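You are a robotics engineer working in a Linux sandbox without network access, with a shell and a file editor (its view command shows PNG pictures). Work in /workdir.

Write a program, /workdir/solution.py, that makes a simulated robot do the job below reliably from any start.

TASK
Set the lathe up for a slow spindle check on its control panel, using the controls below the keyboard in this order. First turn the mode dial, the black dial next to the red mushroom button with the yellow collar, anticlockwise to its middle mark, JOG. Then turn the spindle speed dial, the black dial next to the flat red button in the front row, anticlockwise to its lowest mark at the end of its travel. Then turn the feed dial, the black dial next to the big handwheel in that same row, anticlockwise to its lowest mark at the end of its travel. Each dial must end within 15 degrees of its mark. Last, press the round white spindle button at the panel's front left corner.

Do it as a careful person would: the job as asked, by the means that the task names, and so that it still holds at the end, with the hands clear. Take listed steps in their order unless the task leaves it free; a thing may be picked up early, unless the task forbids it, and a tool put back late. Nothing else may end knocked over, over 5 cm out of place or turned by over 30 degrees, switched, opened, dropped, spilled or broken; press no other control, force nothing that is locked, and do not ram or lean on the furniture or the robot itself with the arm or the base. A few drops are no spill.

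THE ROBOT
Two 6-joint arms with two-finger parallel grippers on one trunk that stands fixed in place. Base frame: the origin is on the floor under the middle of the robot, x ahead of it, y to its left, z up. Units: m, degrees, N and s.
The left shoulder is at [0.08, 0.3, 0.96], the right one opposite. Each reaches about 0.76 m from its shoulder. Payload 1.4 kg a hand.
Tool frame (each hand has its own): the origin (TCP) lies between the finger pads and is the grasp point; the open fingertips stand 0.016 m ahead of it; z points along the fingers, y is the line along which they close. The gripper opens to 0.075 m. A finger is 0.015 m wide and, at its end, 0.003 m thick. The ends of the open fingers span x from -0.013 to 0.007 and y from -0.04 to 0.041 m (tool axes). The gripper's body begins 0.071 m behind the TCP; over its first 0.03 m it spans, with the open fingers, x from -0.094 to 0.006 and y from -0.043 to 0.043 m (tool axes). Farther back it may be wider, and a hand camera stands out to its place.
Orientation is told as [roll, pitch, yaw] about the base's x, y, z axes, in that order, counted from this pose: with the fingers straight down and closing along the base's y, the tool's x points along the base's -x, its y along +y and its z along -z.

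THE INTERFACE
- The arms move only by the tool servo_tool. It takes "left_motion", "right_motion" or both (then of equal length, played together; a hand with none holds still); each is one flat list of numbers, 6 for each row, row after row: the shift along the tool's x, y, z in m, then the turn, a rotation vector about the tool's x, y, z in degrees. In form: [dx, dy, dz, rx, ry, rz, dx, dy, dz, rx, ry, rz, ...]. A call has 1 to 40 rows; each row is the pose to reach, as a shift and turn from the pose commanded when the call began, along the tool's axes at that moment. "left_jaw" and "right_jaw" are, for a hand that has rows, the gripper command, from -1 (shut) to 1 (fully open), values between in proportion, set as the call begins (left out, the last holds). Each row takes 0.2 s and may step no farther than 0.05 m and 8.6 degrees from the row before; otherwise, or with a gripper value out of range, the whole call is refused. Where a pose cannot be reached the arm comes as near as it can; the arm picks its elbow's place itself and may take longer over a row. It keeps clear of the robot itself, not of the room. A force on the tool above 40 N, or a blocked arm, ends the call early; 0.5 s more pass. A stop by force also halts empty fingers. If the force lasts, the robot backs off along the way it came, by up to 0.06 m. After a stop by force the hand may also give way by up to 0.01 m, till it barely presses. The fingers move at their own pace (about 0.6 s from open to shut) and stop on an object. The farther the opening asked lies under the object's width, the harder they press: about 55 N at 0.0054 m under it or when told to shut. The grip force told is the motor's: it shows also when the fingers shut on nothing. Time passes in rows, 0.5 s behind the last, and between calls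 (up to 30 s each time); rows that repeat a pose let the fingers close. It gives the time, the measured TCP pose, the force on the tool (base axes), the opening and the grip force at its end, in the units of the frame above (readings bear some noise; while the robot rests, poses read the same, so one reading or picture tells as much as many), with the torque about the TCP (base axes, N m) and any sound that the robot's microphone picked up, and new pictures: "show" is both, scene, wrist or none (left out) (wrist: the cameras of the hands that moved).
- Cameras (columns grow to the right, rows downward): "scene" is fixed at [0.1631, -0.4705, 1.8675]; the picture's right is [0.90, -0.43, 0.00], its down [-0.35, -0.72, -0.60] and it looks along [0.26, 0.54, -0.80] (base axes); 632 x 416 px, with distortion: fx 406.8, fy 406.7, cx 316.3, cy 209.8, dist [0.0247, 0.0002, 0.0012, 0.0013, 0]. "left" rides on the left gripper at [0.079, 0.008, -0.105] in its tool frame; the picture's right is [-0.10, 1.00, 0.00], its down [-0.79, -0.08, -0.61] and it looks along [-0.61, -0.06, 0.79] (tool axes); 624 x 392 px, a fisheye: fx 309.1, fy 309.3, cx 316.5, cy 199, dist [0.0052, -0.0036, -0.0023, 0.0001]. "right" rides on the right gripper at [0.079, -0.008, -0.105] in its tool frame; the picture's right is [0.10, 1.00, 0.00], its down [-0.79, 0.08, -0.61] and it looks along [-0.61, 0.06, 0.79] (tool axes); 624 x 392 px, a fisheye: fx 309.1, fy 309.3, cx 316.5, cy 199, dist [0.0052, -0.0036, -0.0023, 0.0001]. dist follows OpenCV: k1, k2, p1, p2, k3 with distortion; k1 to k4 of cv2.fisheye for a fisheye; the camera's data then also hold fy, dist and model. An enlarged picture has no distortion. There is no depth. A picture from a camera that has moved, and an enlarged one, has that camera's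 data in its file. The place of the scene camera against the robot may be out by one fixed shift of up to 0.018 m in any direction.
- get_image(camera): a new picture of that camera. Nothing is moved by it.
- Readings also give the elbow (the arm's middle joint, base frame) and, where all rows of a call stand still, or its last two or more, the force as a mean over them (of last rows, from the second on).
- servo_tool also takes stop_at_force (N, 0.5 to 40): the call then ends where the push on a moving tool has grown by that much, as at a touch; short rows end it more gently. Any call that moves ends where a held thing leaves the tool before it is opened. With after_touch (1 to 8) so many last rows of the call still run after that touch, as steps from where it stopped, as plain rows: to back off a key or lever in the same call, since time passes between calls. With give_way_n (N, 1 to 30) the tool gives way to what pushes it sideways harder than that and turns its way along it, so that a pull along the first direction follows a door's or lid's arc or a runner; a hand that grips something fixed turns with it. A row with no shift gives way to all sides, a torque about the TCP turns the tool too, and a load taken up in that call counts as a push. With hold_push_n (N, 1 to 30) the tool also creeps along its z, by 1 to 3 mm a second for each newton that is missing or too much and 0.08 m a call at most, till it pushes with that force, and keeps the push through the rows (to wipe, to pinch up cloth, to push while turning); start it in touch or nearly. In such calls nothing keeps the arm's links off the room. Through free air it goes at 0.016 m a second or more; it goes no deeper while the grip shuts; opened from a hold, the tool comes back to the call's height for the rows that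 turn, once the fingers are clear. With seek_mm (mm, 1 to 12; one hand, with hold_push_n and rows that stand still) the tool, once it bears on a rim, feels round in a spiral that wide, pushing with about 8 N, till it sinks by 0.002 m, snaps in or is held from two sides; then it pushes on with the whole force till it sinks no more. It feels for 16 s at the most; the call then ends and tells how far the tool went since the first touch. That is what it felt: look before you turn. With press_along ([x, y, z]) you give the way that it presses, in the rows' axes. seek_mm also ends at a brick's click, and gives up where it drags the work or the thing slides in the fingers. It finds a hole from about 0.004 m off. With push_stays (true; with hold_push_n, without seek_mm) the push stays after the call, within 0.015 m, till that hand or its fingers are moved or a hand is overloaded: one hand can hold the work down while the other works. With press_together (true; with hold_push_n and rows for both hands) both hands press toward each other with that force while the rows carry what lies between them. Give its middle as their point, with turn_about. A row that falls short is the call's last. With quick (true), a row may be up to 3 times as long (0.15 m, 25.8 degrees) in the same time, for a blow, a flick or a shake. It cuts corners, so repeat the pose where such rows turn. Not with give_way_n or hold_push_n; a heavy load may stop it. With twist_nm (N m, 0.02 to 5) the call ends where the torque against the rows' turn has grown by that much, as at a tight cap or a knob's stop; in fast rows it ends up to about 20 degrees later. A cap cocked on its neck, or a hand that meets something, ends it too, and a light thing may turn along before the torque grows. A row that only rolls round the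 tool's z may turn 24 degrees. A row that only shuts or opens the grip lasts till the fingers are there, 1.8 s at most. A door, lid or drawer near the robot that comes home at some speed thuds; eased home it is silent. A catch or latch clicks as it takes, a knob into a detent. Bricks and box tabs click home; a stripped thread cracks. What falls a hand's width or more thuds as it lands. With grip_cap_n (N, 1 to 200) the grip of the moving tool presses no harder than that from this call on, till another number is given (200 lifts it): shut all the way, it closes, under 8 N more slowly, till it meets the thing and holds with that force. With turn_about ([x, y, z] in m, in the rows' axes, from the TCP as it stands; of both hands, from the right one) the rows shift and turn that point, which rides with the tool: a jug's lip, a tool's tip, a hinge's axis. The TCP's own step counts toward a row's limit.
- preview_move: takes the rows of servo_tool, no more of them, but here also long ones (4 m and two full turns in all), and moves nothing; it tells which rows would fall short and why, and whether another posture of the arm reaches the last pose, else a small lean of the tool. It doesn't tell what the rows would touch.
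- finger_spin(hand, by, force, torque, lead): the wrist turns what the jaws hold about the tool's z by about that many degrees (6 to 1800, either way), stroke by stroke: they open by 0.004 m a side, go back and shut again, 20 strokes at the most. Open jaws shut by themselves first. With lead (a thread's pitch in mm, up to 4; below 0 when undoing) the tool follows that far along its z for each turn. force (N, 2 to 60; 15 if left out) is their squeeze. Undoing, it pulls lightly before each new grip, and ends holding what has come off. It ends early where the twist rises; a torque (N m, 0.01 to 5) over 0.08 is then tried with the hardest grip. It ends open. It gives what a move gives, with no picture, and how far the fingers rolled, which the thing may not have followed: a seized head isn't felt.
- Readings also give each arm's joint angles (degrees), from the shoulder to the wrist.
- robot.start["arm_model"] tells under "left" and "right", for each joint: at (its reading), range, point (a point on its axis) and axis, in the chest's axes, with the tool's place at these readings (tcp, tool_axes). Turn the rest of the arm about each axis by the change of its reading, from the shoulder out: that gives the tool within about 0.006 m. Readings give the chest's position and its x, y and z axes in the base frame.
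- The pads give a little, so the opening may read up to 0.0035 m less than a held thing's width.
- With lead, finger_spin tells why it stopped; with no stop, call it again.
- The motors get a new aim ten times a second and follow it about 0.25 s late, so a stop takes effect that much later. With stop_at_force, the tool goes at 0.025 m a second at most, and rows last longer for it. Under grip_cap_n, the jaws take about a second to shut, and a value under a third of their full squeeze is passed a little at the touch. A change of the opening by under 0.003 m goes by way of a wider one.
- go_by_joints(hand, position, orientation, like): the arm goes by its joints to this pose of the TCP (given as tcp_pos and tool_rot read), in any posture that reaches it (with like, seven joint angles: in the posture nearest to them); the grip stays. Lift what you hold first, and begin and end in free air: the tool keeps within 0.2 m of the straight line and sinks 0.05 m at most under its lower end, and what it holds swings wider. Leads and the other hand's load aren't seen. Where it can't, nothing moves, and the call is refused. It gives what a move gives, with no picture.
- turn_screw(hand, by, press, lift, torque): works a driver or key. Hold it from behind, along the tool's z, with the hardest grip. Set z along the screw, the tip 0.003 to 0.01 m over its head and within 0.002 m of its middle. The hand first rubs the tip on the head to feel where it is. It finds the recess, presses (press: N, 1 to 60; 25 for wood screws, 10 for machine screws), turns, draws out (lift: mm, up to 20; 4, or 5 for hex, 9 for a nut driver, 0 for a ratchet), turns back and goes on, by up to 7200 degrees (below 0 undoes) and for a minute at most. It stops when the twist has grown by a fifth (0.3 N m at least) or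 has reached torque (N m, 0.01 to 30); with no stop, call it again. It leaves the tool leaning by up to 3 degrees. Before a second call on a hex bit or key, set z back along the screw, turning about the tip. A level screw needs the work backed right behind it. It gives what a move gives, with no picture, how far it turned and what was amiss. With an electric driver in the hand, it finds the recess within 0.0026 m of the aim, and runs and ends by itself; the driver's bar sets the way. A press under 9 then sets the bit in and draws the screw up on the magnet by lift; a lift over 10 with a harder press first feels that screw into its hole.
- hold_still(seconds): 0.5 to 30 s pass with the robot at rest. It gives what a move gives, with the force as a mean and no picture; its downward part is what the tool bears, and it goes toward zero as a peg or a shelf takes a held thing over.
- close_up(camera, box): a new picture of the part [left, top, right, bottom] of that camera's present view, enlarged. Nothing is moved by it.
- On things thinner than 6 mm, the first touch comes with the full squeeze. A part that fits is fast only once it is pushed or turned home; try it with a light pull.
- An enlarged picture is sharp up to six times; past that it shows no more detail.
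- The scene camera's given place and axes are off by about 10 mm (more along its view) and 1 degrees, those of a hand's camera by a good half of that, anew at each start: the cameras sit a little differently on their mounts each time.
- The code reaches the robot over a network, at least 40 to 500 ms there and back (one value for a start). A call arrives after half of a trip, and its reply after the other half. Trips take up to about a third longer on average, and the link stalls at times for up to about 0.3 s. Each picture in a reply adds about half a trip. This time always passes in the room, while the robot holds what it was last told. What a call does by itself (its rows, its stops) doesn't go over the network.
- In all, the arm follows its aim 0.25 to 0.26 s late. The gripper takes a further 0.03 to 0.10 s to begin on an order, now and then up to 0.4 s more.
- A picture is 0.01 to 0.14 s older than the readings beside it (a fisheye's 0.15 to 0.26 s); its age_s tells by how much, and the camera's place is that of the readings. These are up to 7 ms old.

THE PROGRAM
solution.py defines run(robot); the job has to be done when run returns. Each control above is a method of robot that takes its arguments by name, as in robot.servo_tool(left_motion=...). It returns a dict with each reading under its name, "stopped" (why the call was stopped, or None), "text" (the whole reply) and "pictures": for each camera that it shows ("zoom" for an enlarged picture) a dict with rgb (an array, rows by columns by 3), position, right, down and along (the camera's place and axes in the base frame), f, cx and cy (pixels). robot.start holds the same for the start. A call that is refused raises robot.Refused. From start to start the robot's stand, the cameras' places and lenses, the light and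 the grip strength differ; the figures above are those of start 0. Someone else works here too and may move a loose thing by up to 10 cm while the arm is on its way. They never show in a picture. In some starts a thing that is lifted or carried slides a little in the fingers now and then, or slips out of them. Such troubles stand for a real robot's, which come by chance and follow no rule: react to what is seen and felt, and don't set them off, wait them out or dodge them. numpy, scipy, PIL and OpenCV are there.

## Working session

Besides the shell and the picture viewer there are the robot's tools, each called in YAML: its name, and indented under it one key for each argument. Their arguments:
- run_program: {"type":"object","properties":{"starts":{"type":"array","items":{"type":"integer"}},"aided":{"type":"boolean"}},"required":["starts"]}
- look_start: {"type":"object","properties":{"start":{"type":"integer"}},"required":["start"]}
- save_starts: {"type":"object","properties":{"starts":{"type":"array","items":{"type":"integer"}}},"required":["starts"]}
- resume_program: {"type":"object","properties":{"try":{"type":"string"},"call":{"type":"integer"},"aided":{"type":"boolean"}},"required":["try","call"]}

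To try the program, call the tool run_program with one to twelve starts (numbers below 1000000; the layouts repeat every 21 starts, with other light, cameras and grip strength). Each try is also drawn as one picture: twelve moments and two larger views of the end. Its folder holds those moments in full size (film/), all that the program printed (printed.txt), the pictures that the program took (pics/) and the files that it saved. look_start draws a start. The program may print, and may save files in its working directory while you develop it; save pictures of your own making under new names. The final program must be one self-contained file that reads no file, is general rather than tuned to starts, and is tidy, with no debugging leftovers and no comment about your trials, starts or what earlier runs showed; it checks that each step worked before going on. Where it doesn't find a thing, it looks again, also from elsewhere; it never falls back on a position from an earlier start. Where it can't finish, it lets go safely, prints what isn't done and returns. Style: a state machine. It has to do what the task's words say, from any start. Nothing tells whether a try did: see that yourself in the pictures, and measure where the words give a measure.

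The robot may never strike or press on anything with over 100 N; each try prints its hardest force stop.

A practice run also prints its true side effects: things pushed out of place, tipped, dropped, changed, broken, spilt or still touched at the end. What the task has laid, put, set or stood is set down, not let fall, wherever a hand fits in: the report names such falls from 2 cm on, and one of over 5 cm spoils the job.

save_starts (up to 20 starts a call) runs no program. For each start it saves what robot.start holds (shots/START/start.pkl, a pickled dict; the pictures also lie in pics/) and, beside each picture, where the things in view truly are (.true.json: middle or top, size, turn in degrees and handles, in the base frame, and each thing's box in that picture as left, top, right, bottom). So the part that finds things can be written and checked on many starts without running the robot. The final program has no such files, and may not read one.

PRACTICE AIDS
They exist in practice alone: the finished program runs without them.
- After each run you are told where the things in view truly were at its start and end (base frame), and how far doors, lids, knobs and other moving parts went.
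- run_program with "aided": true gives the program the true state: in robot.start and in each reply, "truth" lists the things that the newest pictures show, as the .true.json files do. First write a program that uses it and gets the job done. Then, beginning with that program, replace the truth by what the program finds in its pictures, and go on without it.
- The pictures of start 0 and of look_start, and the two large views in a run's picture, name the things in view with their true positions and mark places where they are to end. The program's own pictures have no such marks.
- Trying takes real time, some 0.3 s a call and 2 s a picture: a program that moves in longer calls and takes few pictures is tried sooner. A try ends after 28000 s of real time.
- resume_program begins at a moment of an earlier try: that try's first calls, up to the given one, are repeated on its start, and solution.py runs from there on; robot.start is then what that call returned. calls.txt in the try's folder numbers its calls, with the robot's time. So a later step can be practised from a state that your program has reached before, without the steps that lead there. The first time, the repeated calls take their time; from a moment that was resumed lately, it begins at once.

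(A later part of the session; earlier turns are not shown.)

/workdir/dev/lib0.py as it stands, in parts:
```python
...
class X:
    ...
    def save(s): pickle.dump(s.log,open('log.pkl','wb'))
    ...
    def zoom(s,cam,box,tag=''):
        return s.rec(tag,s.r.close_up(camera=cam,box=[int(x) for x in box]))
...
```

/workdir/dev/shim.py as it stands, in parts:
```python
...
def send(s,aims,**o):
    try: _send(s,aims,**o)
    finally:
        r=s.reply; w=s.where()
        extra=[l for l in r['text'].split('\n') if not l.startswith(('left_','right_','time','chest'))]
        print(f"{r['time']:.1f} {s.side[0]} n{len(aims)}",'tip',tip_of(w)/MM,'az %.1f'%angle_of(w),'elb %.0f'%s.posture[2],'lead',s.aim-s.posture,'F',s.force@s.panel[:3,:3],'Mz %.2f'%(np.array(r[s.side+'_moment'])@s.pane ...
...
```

run_program:
  starts: [14]
  aided: true

```text
start 14: the program ran to its end; ended at 237 s after 131 calls; force stops 0; side effects: none; picture: runs/010_start14/film.png
truly, at the start (base frame, m): mode dial middle [0.63, 0.065, 1.147], turned to 120.0 degrees (shut 0.0, open 120.0); spindle speed dial middle [0.587, 0.001, 1.121], turned to 120.0 degrees (shut 0.0, open 120.0); feed dial middle [0.602, -0.066, 1.12], turned to 60.0 degrees (shut 0.0, open 120.0); spindle button middle [0.559, 0.119, 1.113], slid to -0.0 (shut 0.0, open 0.003); route card middle [0.283, -0.325, 0.72], turned -37.0 degrees; ink pad middle [0.413, -0.414, 0.728], turned -45.0 degrees; marker pen middle [0.251, -0.456, 0.729], turned -51.0 degrees; white wiper cloth middle [0.526, -0.565, 0.723], its own corners [[0.368, -0.58, 0.725], [0.533, -0.721, 0.723], [0.677, -0.554, 0.724], [0.511, -0.413, 0.723]], 100% lying open; jog handwheel middle [0.628, -0.137, 1.122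], turned to 0.0 degrees (shut 0.0, open 360.0); work tray middle [0.166, -0.541, 0.731], turned -45.0 degrees; feed hold button middle [0.573, 0.061, 1.113], slid to -0.0 (shut 0.0, open 0.003); emergency stop middle [0.602, 0.128, 1.152], slid to 0.0 (shut 0.0, open 0.007); air gun middle [0.742, -0.203, 1.03], turned 14.0 degrees; cycle start button middle [0.684, -0.2, 1.133], slid to -0.0 (shut 0.0, open 0.003); air gun trigger middle [0.741, -0.204, 1.055], turned to -0.0 degrees (shut 0.0, open 5.0); work lamp switch middle [0.686, -0.137, 1.15], turned to 90.0 degrees (shut 0.0, open 90.0)
truly, at the end (base frame, m): mode dial middle [0.63, 0.065, 1.147], turned to 60.4 degrees (shut 0.0, open 120.0); spindle speed dial middle [0.587, 0.001, 1.121], turned to 0.1 degrees (shut 0.0, open 120.0); feed dial middle [0.602, -0.066, 1.12], turned to 0.3 degrees (shut 0.0, open 120.0); spindle button middle [0.559, 0.119, 1.113], slid to -0.0 (shut 0.0, open 0.003); emergency stop middle [0.602, 0.128, 1.152], slid to 0.0 (shut 0.0, open 0.007); jog handwheel middle [0.628, -0.137, 1.122], turned to 0.0 degrees (shut 0.0, open 360.0); cycle start button middle [0.684, -0.2, 1.133], slid to -0.0 (shut 0.0, open 0.003); feed hold button middle [0.573, 0.061, 1.113], slid to -0.0 (shut 0.0, open 0.003); work lamp switch middle [0.686, -0.137, 1.15], turned to 90.0 degrees (shut 0.0, open 90.0); jog step dial middle [0.667, -0.063, 1.15], turned to 0.0 degrees (shut 0.0, open 90.0); chuck button middle [0.754, -0.263, 1.115], slid to -0.0 (shut 0.0, open 0.003); air gun trigger middle [0.741, -0.204, 1.055], turned to -0.0 degrees (shut 0.0, open 5.0); air gun middle [0.742, -0.203, 1.03], turned 14.0 degrees; reset button middle [0.795, -0.253, 1.135], slid to -0.0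 (shut 0.0, open 0.003)
truly, parts that move: mode dial turns from 0 (shut) to 120 (open) degrees: 120 at the start, 60.4 to 120 on the way, 60.4 at the end; spindle speed dial turns from 0 (shut) to 120 (open) degrees: 120 at the start, 0.1 to 120 on the way, 0.1 at the end; feed dial turns from 0 (shut) to 120 (open) degrees: 60 at the start, 0.3 to 60 on the way, 0.3 at the end; spindle button slides from 0 (shut) to 3 (open) mm: -0 at the start, -0 to 3 on the way, -0 at the end; jog handwheel turns from 0 (shut) to 360 (open) degrees: 0 at the start, 0 to 0 on the way, 0 at the end; feed hold button slides from 0 (shut) to 3 (open) mm: -0 at the start, -0 to -0 on the way, -0 at the end; emergency stop slides from 0 (shut) to 7 (open) mm: 0 at the start, 0 to 0 on the way, 0 at the end; cycle start button slides from 0 (shut) to 3 (open) mm: -0 at the start, -0 to -0 on the way, -0 at the end
ip [-69.9 -64.9  11.7] az 33.9 elb 68 lead [-0.2  0.2  0.4 -0.8  0.1 -0.1] F [-1.5 -2.4  0.0] Mz -0.01 w 0.0 24.6 left joints allow a turn about the tool's z of: [100.0, -130.0]
221.9 l n1 tip [-69.6 -64.4  10.3] az 33.7 elb 68 lead [-0.2  0.2  0.6 -0.8 -0.1 -0.2] F [1.5 1.0 1.9] Mz 0.03 w 0.0 24.7 left joints allow a turn about the tool's z of: [100.0, -130.0]
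223.0 l n1 tip [-69.5 -64.4   7.1] az 33.7 elb 69 lead [-0.2  0.3  0.4 -0.6 -0.1 -0.2] F [1.8 1.6 2.3] Mz 0.04 w 0.0 24.1 left joints allow a turn about the tool's z of: [100.0, -130.0]
   TRUTH {'mode': 60.4, 'speed': 0.1, 'feed': 0.3, 'button': 0.0003}
223.9 l n1 tip [-69.6 -64.0   6.5] az 33.7 elb 69 lead [-0.3  0.2  1.0 -1.1 -0.1 -0.2] F [1.7 1.5 3.0] Mz -0.00 w 0.0 24.1 left joints allow a turn about the tool's z of: [100.0, -130.0]
   TRUTH {'mode': 60.4, 'speed': 0.1, 'feed': 0.3, 'button': 0.001}
224.9 l n1 tip [-69.4 -63.8   4.2] az 33.6 elb 70 lead [-0.3  0.4  0.8 -0.9 -0.2 -0.3] F [3.1 3.1 5.3] Mz 0.06 w 0.0 24.2 left joints allow a turn about the tool's z of: [100.0, -130.0] heard: click
   TRUTH {'mode': 60.4, 'speed': 0.1, 'feed': 0.3, 'button': 0.003}
225.9 l n1 tip [-69.3 -63.7   4.2] az 33.5 elb 71 lead [-0.4  0.8  0.6 -0.7 -0.2 -0.4] F [1.0 2.7 4.7] Mz 0.01 w 0.0 25.2 left joints allow a turn about the tool's z of: [100.0, -130.0]
226.9 l n1 tip [-69.3 -63.6   3.9] az 33.4 elb 71 lead [-0.5  0.9  0.9 -1.0 -0.5 -0.4] F [1.9 1.6 5.3] Mz 0.01 w 0.0 24.9 left joints allow a turn about the tool's z of: [100.0, -130.0]
227.8 l n1 tip [-69.1 -63.4   3.9] az 33.5 elb 71 lead [-0.6  1.2  0.8 -0.9 -0.4 -0.3] F [2.4 2.4 6.1] Mz 0.02 w 0.0 23.9 left joints allow a turn about the tool's z of: [100.0, -130.0]
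230.6 l n10 tip [-88.1 -92.9  63.5] az 33.6 elb 70 lead [ 0.0 -0.4  0.2  0.3 -0.1  0.1] F [3.1 6.2 2.7] Mz 0.03 w 0.0 24.8 left joints allow a turn about the tool's z of: [110.0, -130.0]
231.8 l n3 tip [-88.0 -93.1  63.4] az 33.6 elb 70 lead [-0.0 -0.4  0.1  0.3 -0.1  0.1] F [3.4 4.0 1.2] Mz 0.02 w 0.0 24.2 left joints allow a turn about the tool's z of: [110.0, -130.0]
   TRUTH {'mode': 60.4, 'speed': 0.1, 'feed': 0.3, 'button': -0.0}
   LOOK seen [-88.8 -92.6  63.2] surprise [-0.8  0.5 -0.2] [ 0.0 -0.0  0.2] left [-0.2  0.1  0.0] off [-0.1  0.5 -1.5 -2.3 -0.9  3.6] fit 62 0.78
237.1 l n19 tip [-298.2 -156.9  168.3] az 12.9 elb 76 lead [-0.7  0.4 -1.4  1.0 -0.8 -0.4] F [-0.4 -3.8 -4.8] Mz -0.07 w 0.0 24.7 left joints allow a turn about the tool's z of: [120.0, -130.0]
The lathe is set up.
```

```bash
cd /workdir; sed -i "s/if not l.startswith(('left_','right_','time','chest'))\]/if not l.startswith(('left_','right_','time','chest','left joints','right joints'))]/" dev/shim.py; sed -E "s/(left|right) joints allow[^]]*\]//" runs/010_start14/printed.txt | sed -E 's/ lead \[[^]]*\]//' | head -128 | cut -c1-200
```

```text
   TRUTH {'mode': 120.0, 'speed': 120.0, 'feed': 60.0, 'button': -0.0}
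17.5 l n34 tip [ 370.2  299.8 1225.8] az 90.1 elb 74 F [-0.8 -2.1 -3.8] Mz 0.00 w 75.0 0.1 
26.4 r n35 tip [ 370.4 -299.5 1222.8] az 90.1 elb 74 F [-1.0  0.3 -4.5] Mz -0.01 w 75.1 0.0 
   POINTER mode 60.1 cam [ 338.2 -375.3  926.6]
   PLAN left mode 60 0 cost 2.8 lean 54 roll [ 4.0  0.0  0.0  0.0  0.0  0.0 -4.0] slide 4 bend [31.3 35.9 41.2 43.0 41.7 37.1 33.4] 1.0s
   PLAN right mode impossible
33.5 l n17 tip [ -70.7 -102.0  119.7] az 34.0 elb 59 F [-4.3 -5.3 -4.2] Mz -0.02 w 75.0 0.1 
34.7 l n3 tip [ -70.6 -101.9  119.8] az 34.0 elb 59 F [-3.4 -3.8 -2.6] Mz 0.01 w 75.0 0.0 
   LOOK seen [-77.5 -96.7 138.8] surprise [-6.9  5.2 19.0] [ 1.1 -5.1  2.9] left [-0.0 -0.0 -0.0] off [-0.4 -1.4 -0.9 -1.5 -1.1  2.9] fit 108 0.85
40.9 l n13 tip [ -2.2 -32.4  69.6] az 0.4 elb 46 F [-9.6 -8.4 -3.7] Mz -0.10 w 29.8 0.1 
42.1 l n3 tip [ -1.8 -32.0  69.8] az 0.5 elb 46 F [-4.4 -3.4 -2.0] Mz -0.09 w 29.8 0.1 
   LOOK seen [ -2.2 -36.1  67.5] surprise [-0.4 -4.2 -2.3] [ 0.2  0.2 -0.2] left [-0.0 -0.1 -0.1] off [-0.1 -0.3 -1.1 -2.7 -0.7  3.0] fit 112 0.65
   POINTER mode 61.7 cam [ -18.7 -178.2   81.0]
47.2 l n18 tip [-26.7 -16.7  72.1] az 59.6 elb 46 F [-2.4 -5.3 -1.5] Mz 0.03 w 29.8 0.0 
48.5 l n3 tip [-26.8 -16.6  72.2] az 59.6 elb 46 F [-2.2 -5.3 -1.7] Mz 0.05 w 29.8 0.0 
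   LOOK seen [-25.7 -16.9  72.2] surprise [ 1.1 -0.3 -0.1] [-0.7 -0.3 -0.1] left [ 0.1 -0.0 -0.0] off [ 0.2 -0.4 -1.0 -2.1 -0.6  3.5] fit 108 0.81
   POINTER mode 59.7 cam [-155.3  -77.3   85.9]
   PLAN left mode 60 0 cost 3.3 lean 56 roll [ 4.0  0.0  0.0  0.0  0.0 -4.0] slide 4 bend [31.7 37.7 42.3 42.1 37.2 31.5] 0.8s
52.8 l n10 tip [ 0.7  3.6 58.2] az 60.0 elb 30 F [-7.0 -9.8 -2.2] Mz -0.04 w 29.8 0.1 
54.0 l n3 tip [ 0.8  3.9 58.7] az 60.0 elb 30 F [-2.2 -1.9 -0.2] Mz -0.05 w 29.8 0.0 
   LOOK seen [-1.7  4.1 57.0] surprise [-2.5  0.2 -1.7] [-0.0  0.1  0.2] left [-0.3  0.1 -0.3] off [-0.2  0.4 -1.6 -2.3 -0.9  3.5] fit 93 0.79
56.4 l n5 tip [ 4.4  0.8 35.2] az 59.5 elb 40 F [3.8 5.9 2.1] Mz -0.07 w 29.8 0.2 
57.4 l n2 tip [ 4.1  1.1 25.9] az 59.5 elb 42 F [2.8 4.2 2.2] Mz -0.03 w 29.8 0.0 
58.4 l n2 tip [ 4.5  0.5 17.1] az 59.6 elb 45 F [2.1 2.9 1.6] Mz 0.01 w 29.8 0.0 
59.3 l n1 tip [ 2.7  2.4 16.4] az 59.6 elb 44 F [-0.2 -1.3  1.0] Mz 0.05 w 29.8 0.0 
62.1 l n7 tip [ 2.6  4.6 17.8] az 59.7 elb 44 F [ 1.3 -0.4  0.2] Mz -0.01 w 12.4 30.2 
66.5 l n19 tip [ 0.1  6.0 17.7] az 1.4 elb 46 F [-9.1 -6.6  2.2] Mz -0.07 w 12.2 29.1  heard: click
67.6 l n1 tip [-0.1  6.3 17.7] az 1.4 elb 46 F [-6.8 -5.1  2.1] Mz 0.05 w 12.2 29.6 
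69.0 l n3 tip [-0.1  6.3 17.9] az 1.5 elb 46 F [-0.6 -1.0  0.0] Mz -0.04 w 30.4 0.0 
70.8 l n6 tip [  2.8 -26.5  67.9] az 1.6 elb 49 F [6.1 7.5 1.4] Mz -0.05 w 30.4 0.2 
72.0 l n3 tip [  2.9 -26.5  67.8] az 1.7 elb 49 F [4.8 4.5 1.4] Mz -0.05 w 30.4 0.0 
   TRUTH {'mode': 60.4, 'speed': 120.0, 'feed': 60.0, 'button': -0.0}
   LOOK seen [  3.8 -26.9  68.3] surprise [ 0.8 -0.3  0.4] [ 0.2  0.2 -0.1] left [ 0.1 -0.1 -0.1] off [-0.1  0.3 -1.4 -2.2 -0.8  3.5] fit 114 0.78
   POINTER mode 1.8 cam [ -15.3 -169.1   74.3]
The mode dial stands 2 degrees from its mark.
74.1 l n3 tip [  3.6 -26.9  68.4] az 1.8 elb 49 F [ 5.7  5.3 -0.2] Mz -0.05 w 30.4 0.1 
   LOOK seen [  3.8 -27.0  68.3] surprise [ 0.1 -0.1 -0.0] [ 0.0  0.1 -0.0] left [ 0.1 -0.1 -0.0] off [-0.1  0.3 -1.4 -2.2 -0.8  3.5] fit 115 0.74
   POINTER speed 61.4 cam [ -15.3 -169.3   74.4]
   PLAN left speed 61 1 cost 2.8 lean 54 roll [ 0.0  0.0  0.0  0.0  0.0  0.0 -4.0] slide 4 bend [37.9 44.1 46.8 46.6 43.5 36.9 31.5] 0.8s
   PLAN right speed impossible
78.1 l n5 tip [ 50.0 -93.1  72.9] az 0.8 elb 48 F [-12.6  -7.5  -4.7] Mz -0.08 w 30.4 0.0 
79.3 l n3 tip [ 50.0 -93.0  72.7] az 0.8 elb 48 F [-4.4 -2.6 -1.4] Mz -0.04 w 30.4 0.0 
   LOOK seen [ 50.0 -93.5  73.4] surprise [-0.0 -0.5  0.6] [0.2 0.1 0.0] left [ 0.1 -0.1  0.1] off [ 0.0  0.5 -1.4 -2.2 -0.6  3.5] fit 76 0.78
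   POINTER speed 60.4 cam [  33.1 -235.7   84.7]
84.2 l n18 tip [ 25.0 -78.5  73.7] az 61.0 elb 58 F [-5.9 -9.8 -4.5] Mz 0.12 w 30.4 0.1 
85.4 l n3 tip [ 24.9 -78.4  73.8] az 61.0 elb 58 F [-3.6 -5.5 -2.6] Mz 0.08 w 30.4 0.0 
   LOOK seen [ 26.2 -79.6  74.8] surprise [ 1.3 -1.2  1.0] [-0.1 -0.2 -0.0] left [ 0.6 -0.5  0.3] off [-0.1  0.1 -1.2 -2.3 -0.9  3.4] fit 79 0.79
   POINTER speed 60.5 cam [-105.2 -136.4   87.5]
   PLAN left speed 61 0 cost 2.7 lean 54 roll [ 0.0  0.0  0.0  0.0  0.0  0.0 -4.0] slide 4 bend [38.7 44.6 47.1 46.8 43.6 36.9 31.6] 0.8s
88.9 l n7 tip [ 53.4 -59.7  57.9] az 60.7 elb 42 F [-5.6 -7.3 -3.2] Mz -0.06 w 30.4 0.0 
90.1 l n3 tip [ 53.4 -59.7  58.0] az 60.8 elb 42 F [-4.5 -4.6 -1.4] Mz -0.03 w 30.4 0.1 
   LOOK seen [ 52.2 -58.8  57.2] surprise [-1.2  0.9 -0.7] [-0.1  0.1  0.1] left [-0.3  0.2 -0.1] off [-0.1  0.3 -1.3 -2.3 -0.8  3.5] fit 73 0.65
92.4 l n4 tip [ 57.6 -63.3  35.6] az 60.5 elb 48 F [-4.1 -4.4 -0.6] Mz -0.06 w 30.4 0.0 
93.4 l n2 tip [ 56.5 -60.9  29.9] az 60.2 elb 50 F [1.2 0.2 2.2] Mz 0.00 w 30.4 0.1 
94.5 l n2 tip [ 55.4 -62.3  14.8] az 60.5 elb 53 F [3.0 3.3 1.2] Mz 0.04 w 30.4 0.1 
95.3 l n1 tip [ 56.6 -61.5  12.0] az 60.6 elb 54 F [3.1 4.3 2.1] Mz 0.04 w 30.4 0.0 
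96.1 l n1 tip [ 56.4 -61.5  12.0] az 60.8 elb 54 F [4.0 3.2 1.5] Mz 0.04 w 30.4 0.0 
96.9 l n1 tip [ 54.7 -61.4  13.9] az 60.5 elb 53 F [-2.1 -3.5 -3.1] Mz 0.03 w 30.4 0.1 
99.7 l n7 tip [ 54.2 -60.1  13.8] az 60.2 elb 53 F [ 1.3  1.2 -0.5] Mz 0.15 w 12.1 31.8 
104.3 l n20 tip [ 51.6 -58.5  13.6] az 2.2 elb 46 F [6.5 5.4 1.2] Mz -0.15 w 12.2 32.6 
105.2 l n1 tip [ 51.4 -58.4  13.2] az 2.7 elb 46 F [3.1 2.7 0.5] Mz -0.02 w 12.1 32.2 
106.6 l n3 tip [ 52.2 -58.4  12.1] az 2.3 elb 47 F [3.7 3.4 1.0] Mz -0.08 w 30.2 0.2  heard: click
108.2 l n5 tip [ 53.8 -94.0  62.2] az 2.8 elb 49 F [ 2.3  2.9 -0.2] Mz -0.10 w 30.2 0.1 
109.4 l n3 tip [ 53.9 -94.1  62.1] az 2.8 elb 49 F [3.1 2.9 0.2] Mz -0.04 w 30.2 0.0 
   TRUTH {'mode': 60.4, 'speed': 60.1, 'feed': 60.0, 'button': -0.0}
   LOOK seen [ 54.3 -94.9  62.4] surprise [ 0.4 -0.8  0.3] [ 0.3  0.2 -0.1] left [ 0.1 -0.1 -0.0] off [-0.0  0.7 -1.4 -2.2 -0.7  3.6] fit 62 0.7
   POINTER speed 0.6 cam [  32.6 -236.3   74.7]
   PLAN left speed 1 -20 cost 47.2 lean 56 roll [ -2.0  -8.0 -16.0] slide 4 bend [33.7 29.4 30.2] 0.9s
   PLAN right speed 1 -60 cost 2.5 lean 52 roll [ 0.0  0.0  0.0  0.0  0.0  0.0 -6.0] slide 4 bend [52.1 54.3 54.0 51.3 45.6 35.8 32.4] 0.9s
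119.6 l n36 tip [-300.4 -156.2  172.2] az 12.7 elb 76 F [ 2.1 -5.0 -5.4] Mz 0.12 w 30.2 0.0 
123.6 r n17 tip [  90.2 -180.0  119.9] az -16.1 elb 80 F [ 0.8 -1.8  0.4] Mz -0.04 w 75.1 0.0 
124.8 r n3 tip [  90.2 -180.1  120.0] az -16.0 elb 80 F [ 0.9 -1.2 -0.6] Mz -0.04 w 75.1 0.0 
   LOOK seen [  83.7 -173.3  118.4] surprise [-6.5  6.8 -1.6] [-1.7 -0.2  0.4] left [-0.0  0.0  0.0] off [ 0.2  0.6  0.0  0.6 -0.2  0.2] fit 86 0.89
130.8 r n14 tip [ 78.0 -78.4  72.4] az -59.6 elb 57 F [-1.0 -7.7 -1.1] Mz -0.06 w 30.0 0.1 
132.0 r n3 tip [ 78.0 -78.3  72.4] az -59.5 elb 57 F [-0.6 -5.6 -1.8] Mz -0.02 w 30.0 0.0 
   LOOK seen [ 77.7 -78.8  75.8] surprise [-0.3 -0.4  3.3] [ 0.0 -0.0  0.1] left [-0.0 -0.1  0.1] off [-0.1 -0.2  0.3  1.3 -0.7  0.3] fit 87 0.76
   POINTER speed 0.1 cam [ 201.0 -141.6   86.2]
137.0 r n18 tip [ 53.1 -94.2  71.4] az 0.3 elb 79 F [ 4.2 -8.6 -2.3] Mz 0.02 w 30.0 0.0 
138.2 r n3 tip [ 53.0 -93.9  71.9] az 0.3 elb 79 F [ 1.8 -4.0 -0.9] Mz 0.04 w 30.0 0.0 
   LOOK seen [ 54.5 -93.3  69.9] surprise [ 1.5  0.6 -2.0] [-0.0 -0.1  0.3] left [ 0.2 -0.0 -0.1] off [-0.5 -0.3  0.5  1.1 -1.4  0.2] fit 73 0.76
   POINTER speed 0.1 cam [  64.0 -231.5   79.2]
   PLAN right speed 0 -60 cost 1.6 lean 48 roll [ 0.0  0.0  0.0  0.0  0.0  0.0 -6.0] slide 4 bend [50.7 52.7 52.4 49.8 44.4 35.3 34.0] 0.8s
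142.1 r n9 tip [ 50.9 -59.3  58.1] az 0.6 elb 59 F [  2.5 -11.1  -1.7] Mz -0.08 w 30.0 0.1 
143.3 r n3 tip [ 50.8 -58.7  57.8] az 0.6 elb 59 F [ 1.9 -6.2 -1.5] Mz -0.06 w 30.0 0.1 
   LOOK seen [ 48.3 -58.6  57.7] surprise [-2.5  0.1 -0.1] [0.0 0.1 0.2] left [-0.3  0.1 -0.1] off [-0.2  0.1  0.3  1.1 -1.1  0.3] fit 91 0.79
145.0 r n2 tip [ 52.9 -57.7  43.5] az 0.2 elb 60 F [0.3 1.1 0.9] Mz -0.06 w 30.0 0.1 
146.1 r n2 tip [ 52.8 -60.1  26.7] az 0.1 elb 64 F [ 0.4 -1.8  1.4] Mz -0.03 w 30.0 0.1 
146.9 r n1 tip [ 51.2 -58.8  18.8] az 0.1 elb 64 F [0.9 0.7 2.2] Mz -0.00 w 30.0 0.0 
147.7 r n1 tip [ 51.3 -59.2  14.0] az 0.1 elb 65 F [-1.0  1.9  1.8] Mz -0.08 w 30.0 0.1 
150.5 r n7 tip [ 52.0 -58.8  13.3] az -0.2 elb 65 F [ 1.2 -2.4  1.9] Mz -0.07 w 11.8 31.5 
155.7 r n20 tip [ 46.4 -60.5  13.5] az -58.2 elb 49 F [ 0.6  0.5 -0.2] Mz -0.11 w 12.8 33.0 
156.5 r n1 tip [ 45.8 -60.3  13.5] az -57.9 elb 49 F [-0.7  8.0  1.9] Mz 0.08 w 12.6 33.0 
158.3 r n3 tip [ 46.3 -60.4  13.2] az -57.6 elb 49 F [-0.5 -1.5  0.4] Mz -0.01 w 29.7 0.1  heard: click
160.1 r n6 tip [ 74.4 -77.1  63.1] az -57.4 elb 52 F [-1.9 10.1  0.6] Mz -0.04 w 29.7 0.0 
161.3 r n3 tip [ 74.4 -77.7  61.7] az -57.4 elb 52 F [-1.5  6.7  0.6] Mz -0.05 w 29.7 0.0 
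   TRUTH {'mode': 60.4, 'speed': 0.1, 'feed': 60.0, 'button': -0.0}
   LOOK seen [ 74.4 -78.3  62.1] surprise [ 0.0 -0.6  0.4] [-0.0 -0.1 -0.3] left [-0.1 -0.1  0.0] off [-0.3 -0.2  0.2  1.5 -1.0  0.3] fit 78 0.72
   POINTER speed -58.0 cam [ 194.1 -146.0   80.8]
The speed dial stands 2 degrees from its mark.
163.3 r n3 tip [ 74.5 -78.3  62.1] az -57.2 elb 52 F [-1.0  6.1  0.5] Mz -0.02 w 29.7 0.0 
   LOOK seen [ 74.5 -78.3  62.1] surprise [-0.0  0.1  0.0] [ 0.0 -0.0 -0.1] left [-0.1 -0.0  0.0] off [-0.3 -0.2  0.2  1.4 -1.0  0.3] fit 75 0.7
   POINTER feed 0.5 cam [ 194.1 -146.0   80.8]
   PLAN left feed impossible
   PLAN right feed 0 -60 cost 1.3 lean 46 roll [ 0.0  0.0  0.0  0.0  0.0  0.0 -6.0] slide 4 bend [55.8 56.5 55.2 51.6 45.3 35.0 34.1] 0.8s
167.1 r n4 tip [146.6 -78.4  75.1] az -59.7 elb 46 F [-0.9 -2.3 -0.5] Mz -0.01 w 29.7 0.0 
168.3 r n3 tip [146.9 -78.4  74.9] az -59.7 elb 46 F [-1.2 -5.0 -1.2] Mz -0.03 w 29.7 0.0 
   LOOK seen [146.8 -78.4  76.5] surprise [-0.1  0.0  1.6] [ 0.1  0.1 -0.2] left [-0.1  0.1  0.2] off [-0.6 -0.3  0.6  1.2 -1.5  0.4] fit 94 0.75
   POINTER feed -0.5 cam [ 267.9 -142.0  100.0]
173.2 r n18 tip [120.1 -96.6  66.6] az 0.0 elb 76 F [ 1.2 -3.5 -2.8] Mz 0.08 w 29.7 0.1 
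174.4 r n3 tip [119.9 -96.6  66.8] az -0.0 elb 76 F [ 1.3 -3.0 -1.5] Mz 0.03 w 29.7 0.1 
   LOOK seen [121.8 -96.4  66.3] surprise [ 1.9  0.2 -0.5] [-0.1  0.1  0.1] left [ 0.8  0.1 -0.1] off [-0.4 -0.4  0.4  1.4 -1.2  0.3] fit 76 0.79
   POINTER feed -0.1 cam [ 131.5 -232.5   91.2]
   PLAN right feed -0 -60 cost 1.3 lean 46 roll [ 0.0  0.0  0.0  0.0  0.0 -6.0] slide 4 bend [55.9 56.4 53.9 48.1 37.6 34.3] 0.8s
177.9 r n6 tip [119.2 -61.7  57.4] az -0.1 elb 64 F [  1.8 -11.1  -1.8] Mz -0.06 w 29.7 0.0 
179.1 r n3 tip [119.1 -61.7  57.5] az -0.1 elb 64 F [ 0.2 -6.6 -1.2] Mz -0.04 w 29.7 0.1 
   LOOK seen [117.3 -61.5  57.8] surprise [-1.8  0.2  0.3] [-0.0  0.1  0.2] left [-0.5  0.1  0.1] off [-0.3 -0.2  0.3  1.4 -1.2  0.4] fit 82 0.73
180.8 r n2 tip [120.0 -60.7  40.3] az 0.1 elb 65 F [-1.0  1.7  1.0] Mz -0.05 w 29.7 0.0 
181.8 r n2 tip [120.6 -59.7  30.1] az 0.1 elb 67 F [-2.9  6.2  2.4] Mz -0.07 w 29.7 0.0 
182.8 r n2 tip [120.3 -61.6  18.8] az -0.0 elb 70 F [ 0.1 -2.6  1.7] Mz -0.02 w 29.7 0.0 
183.6 r n1 tip [119.8 -61.6  14.2] az -0.1 elb 70 F [0.0 1.3 1.4] Mz -0.03 w 29.7 0.1 
186.4 r n7 tip [119.7 -61.1  12.8] az -0.3 elb 70 F [0.3 1.1 2.3] Mz -0.04 w 11.7 32.0 
191.4 r n19 tip [115.2 -62.8  13.5] az -58.7 elb 50 F [-0.6 -5.2 -1.3] Mz -0.05 w 12.9 33.8  heard: click
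192.2 r n1 tip [115.0 -62.6  13.6] az -58.3 elb 50 F [0.0 9.1 1.6] Mz 0.02 w 12.9 33.9 
194.9 r n3 tip [114.7 -62.8  13.7] az -58.4 elb 49 F [-0.5 -0.5 -1.0] Mz 0.02 w 29.7 0.0 
196.5 r n5 tip [143.4 -77.6  64.6] az -58.1 elb 47 F [0.2 7.7 1.3] Mz -0.06 w 29.7 0.1 
197.7 r n3 tip [143.4 -77.6  64.5] az -58.1 elb 47 F [-0.3  6.4 -0.0] Mz -0.05 w 29.7 0.0 
   TRUTH {'mode': 60.4, 'speed': 0.1, 'feed': 0.3, 'button': -0.0}
   LOOK seen [143.8 -76.9  64.8] surprise [0.4 0.7 0.3] [ 0.0  0.0 -0.2] left [-0.0  0.3  0.1] off [-0.4 -0.3  0.9  1.0 -1.3  0.4] fit 91 0.67
```

View /workdir/runs/010_start14/film.png

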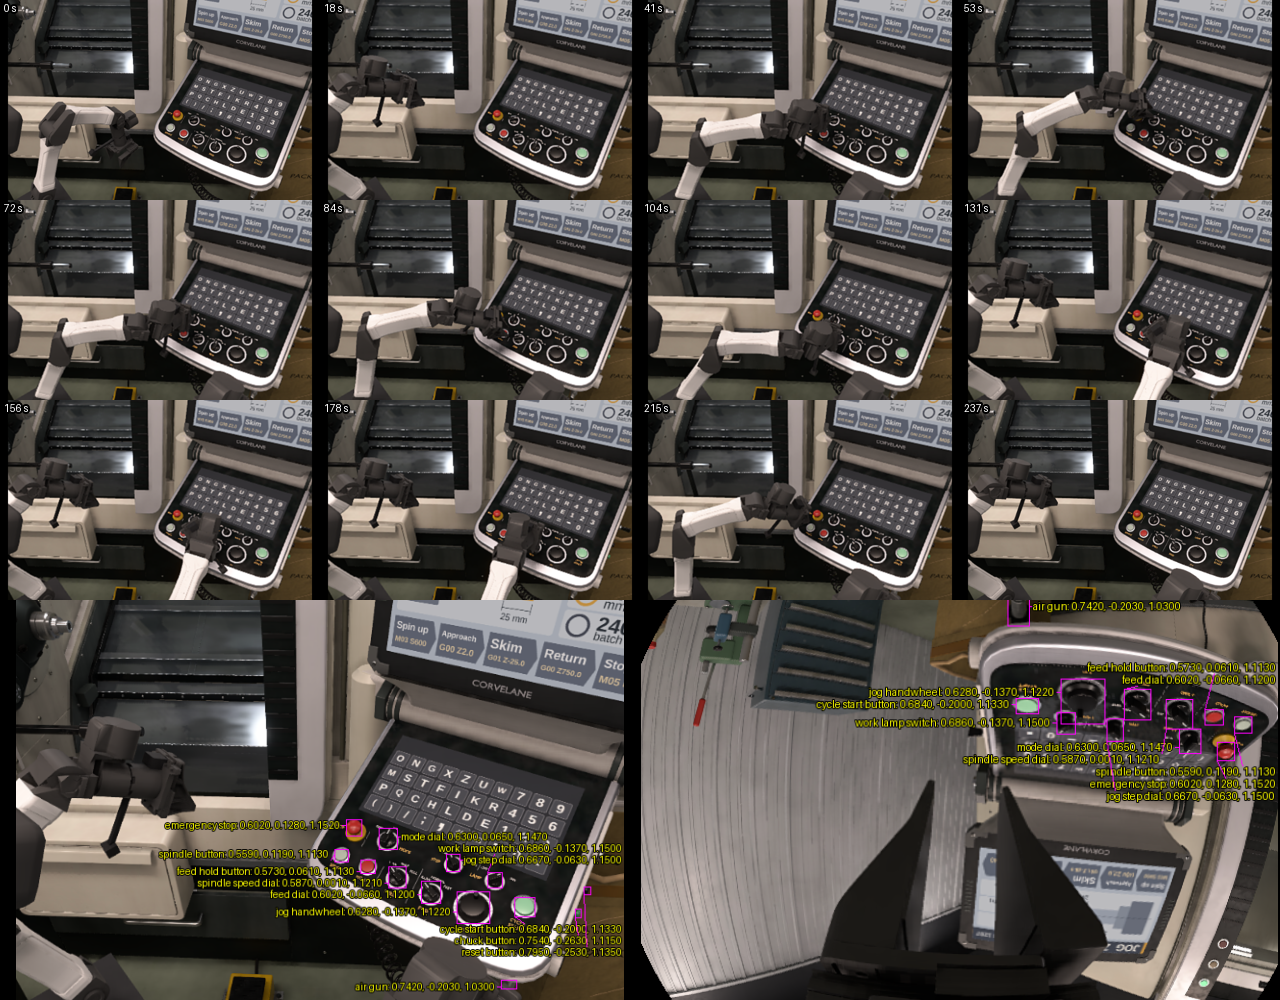

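```bash
cd /workdir/runs/010_start14; ls film; ls pics | grep png | tail -16 | tr '\n' ' '; python3 - <<'EOF'
from PIL import Image
import glob
fs=sorted(glob.glob('pics/*zoom.png'))
pick=[fs[1],fs[5],fs[8],fs[-12],fs[-10],fs[-9],fs[-8],fs[-4],fs[-1]]
print(pick)
W=Image.new('RGB',(624*3,624*3))
for k,f in enumerate(pick): W.paste(Image.open(f).rotate(180),((k%3)*624,(k//3)*624))
W.resize((1500,1500)).save('/workdir/dev/m0.png')
EOF
```

```text
00_0s.png
01_18s.png
02_41s.png
03_53s.png
04_72s.png
05_84s.png
06_104s.png
07_131s.png
08_156s.png
09_178s.png
10_215s.png
11_237s.png
099_zoom.png 103_zoom.png 106_zoom.png 110_zoom.png 122_zoom.png 127_zoom.png 130_zoom.png 134_zoom.png 140_zoom.png 142_zoom.png 144_zoom.png 146_zoom.png 148_zoom.png 151_zoom.png 153_zoom.png 156_zoom.png ['pics/002_zoom.png', 'pics/017_zoom.png', 'pics/039_zoom.png', 'pics/122_zoom.png', 'pics/130_zoom.png', 'pics/134_zoom.png', 'pics/140_zoom.png', 'pics/148_zoom.png', 'pics/156_zoom.png']
```

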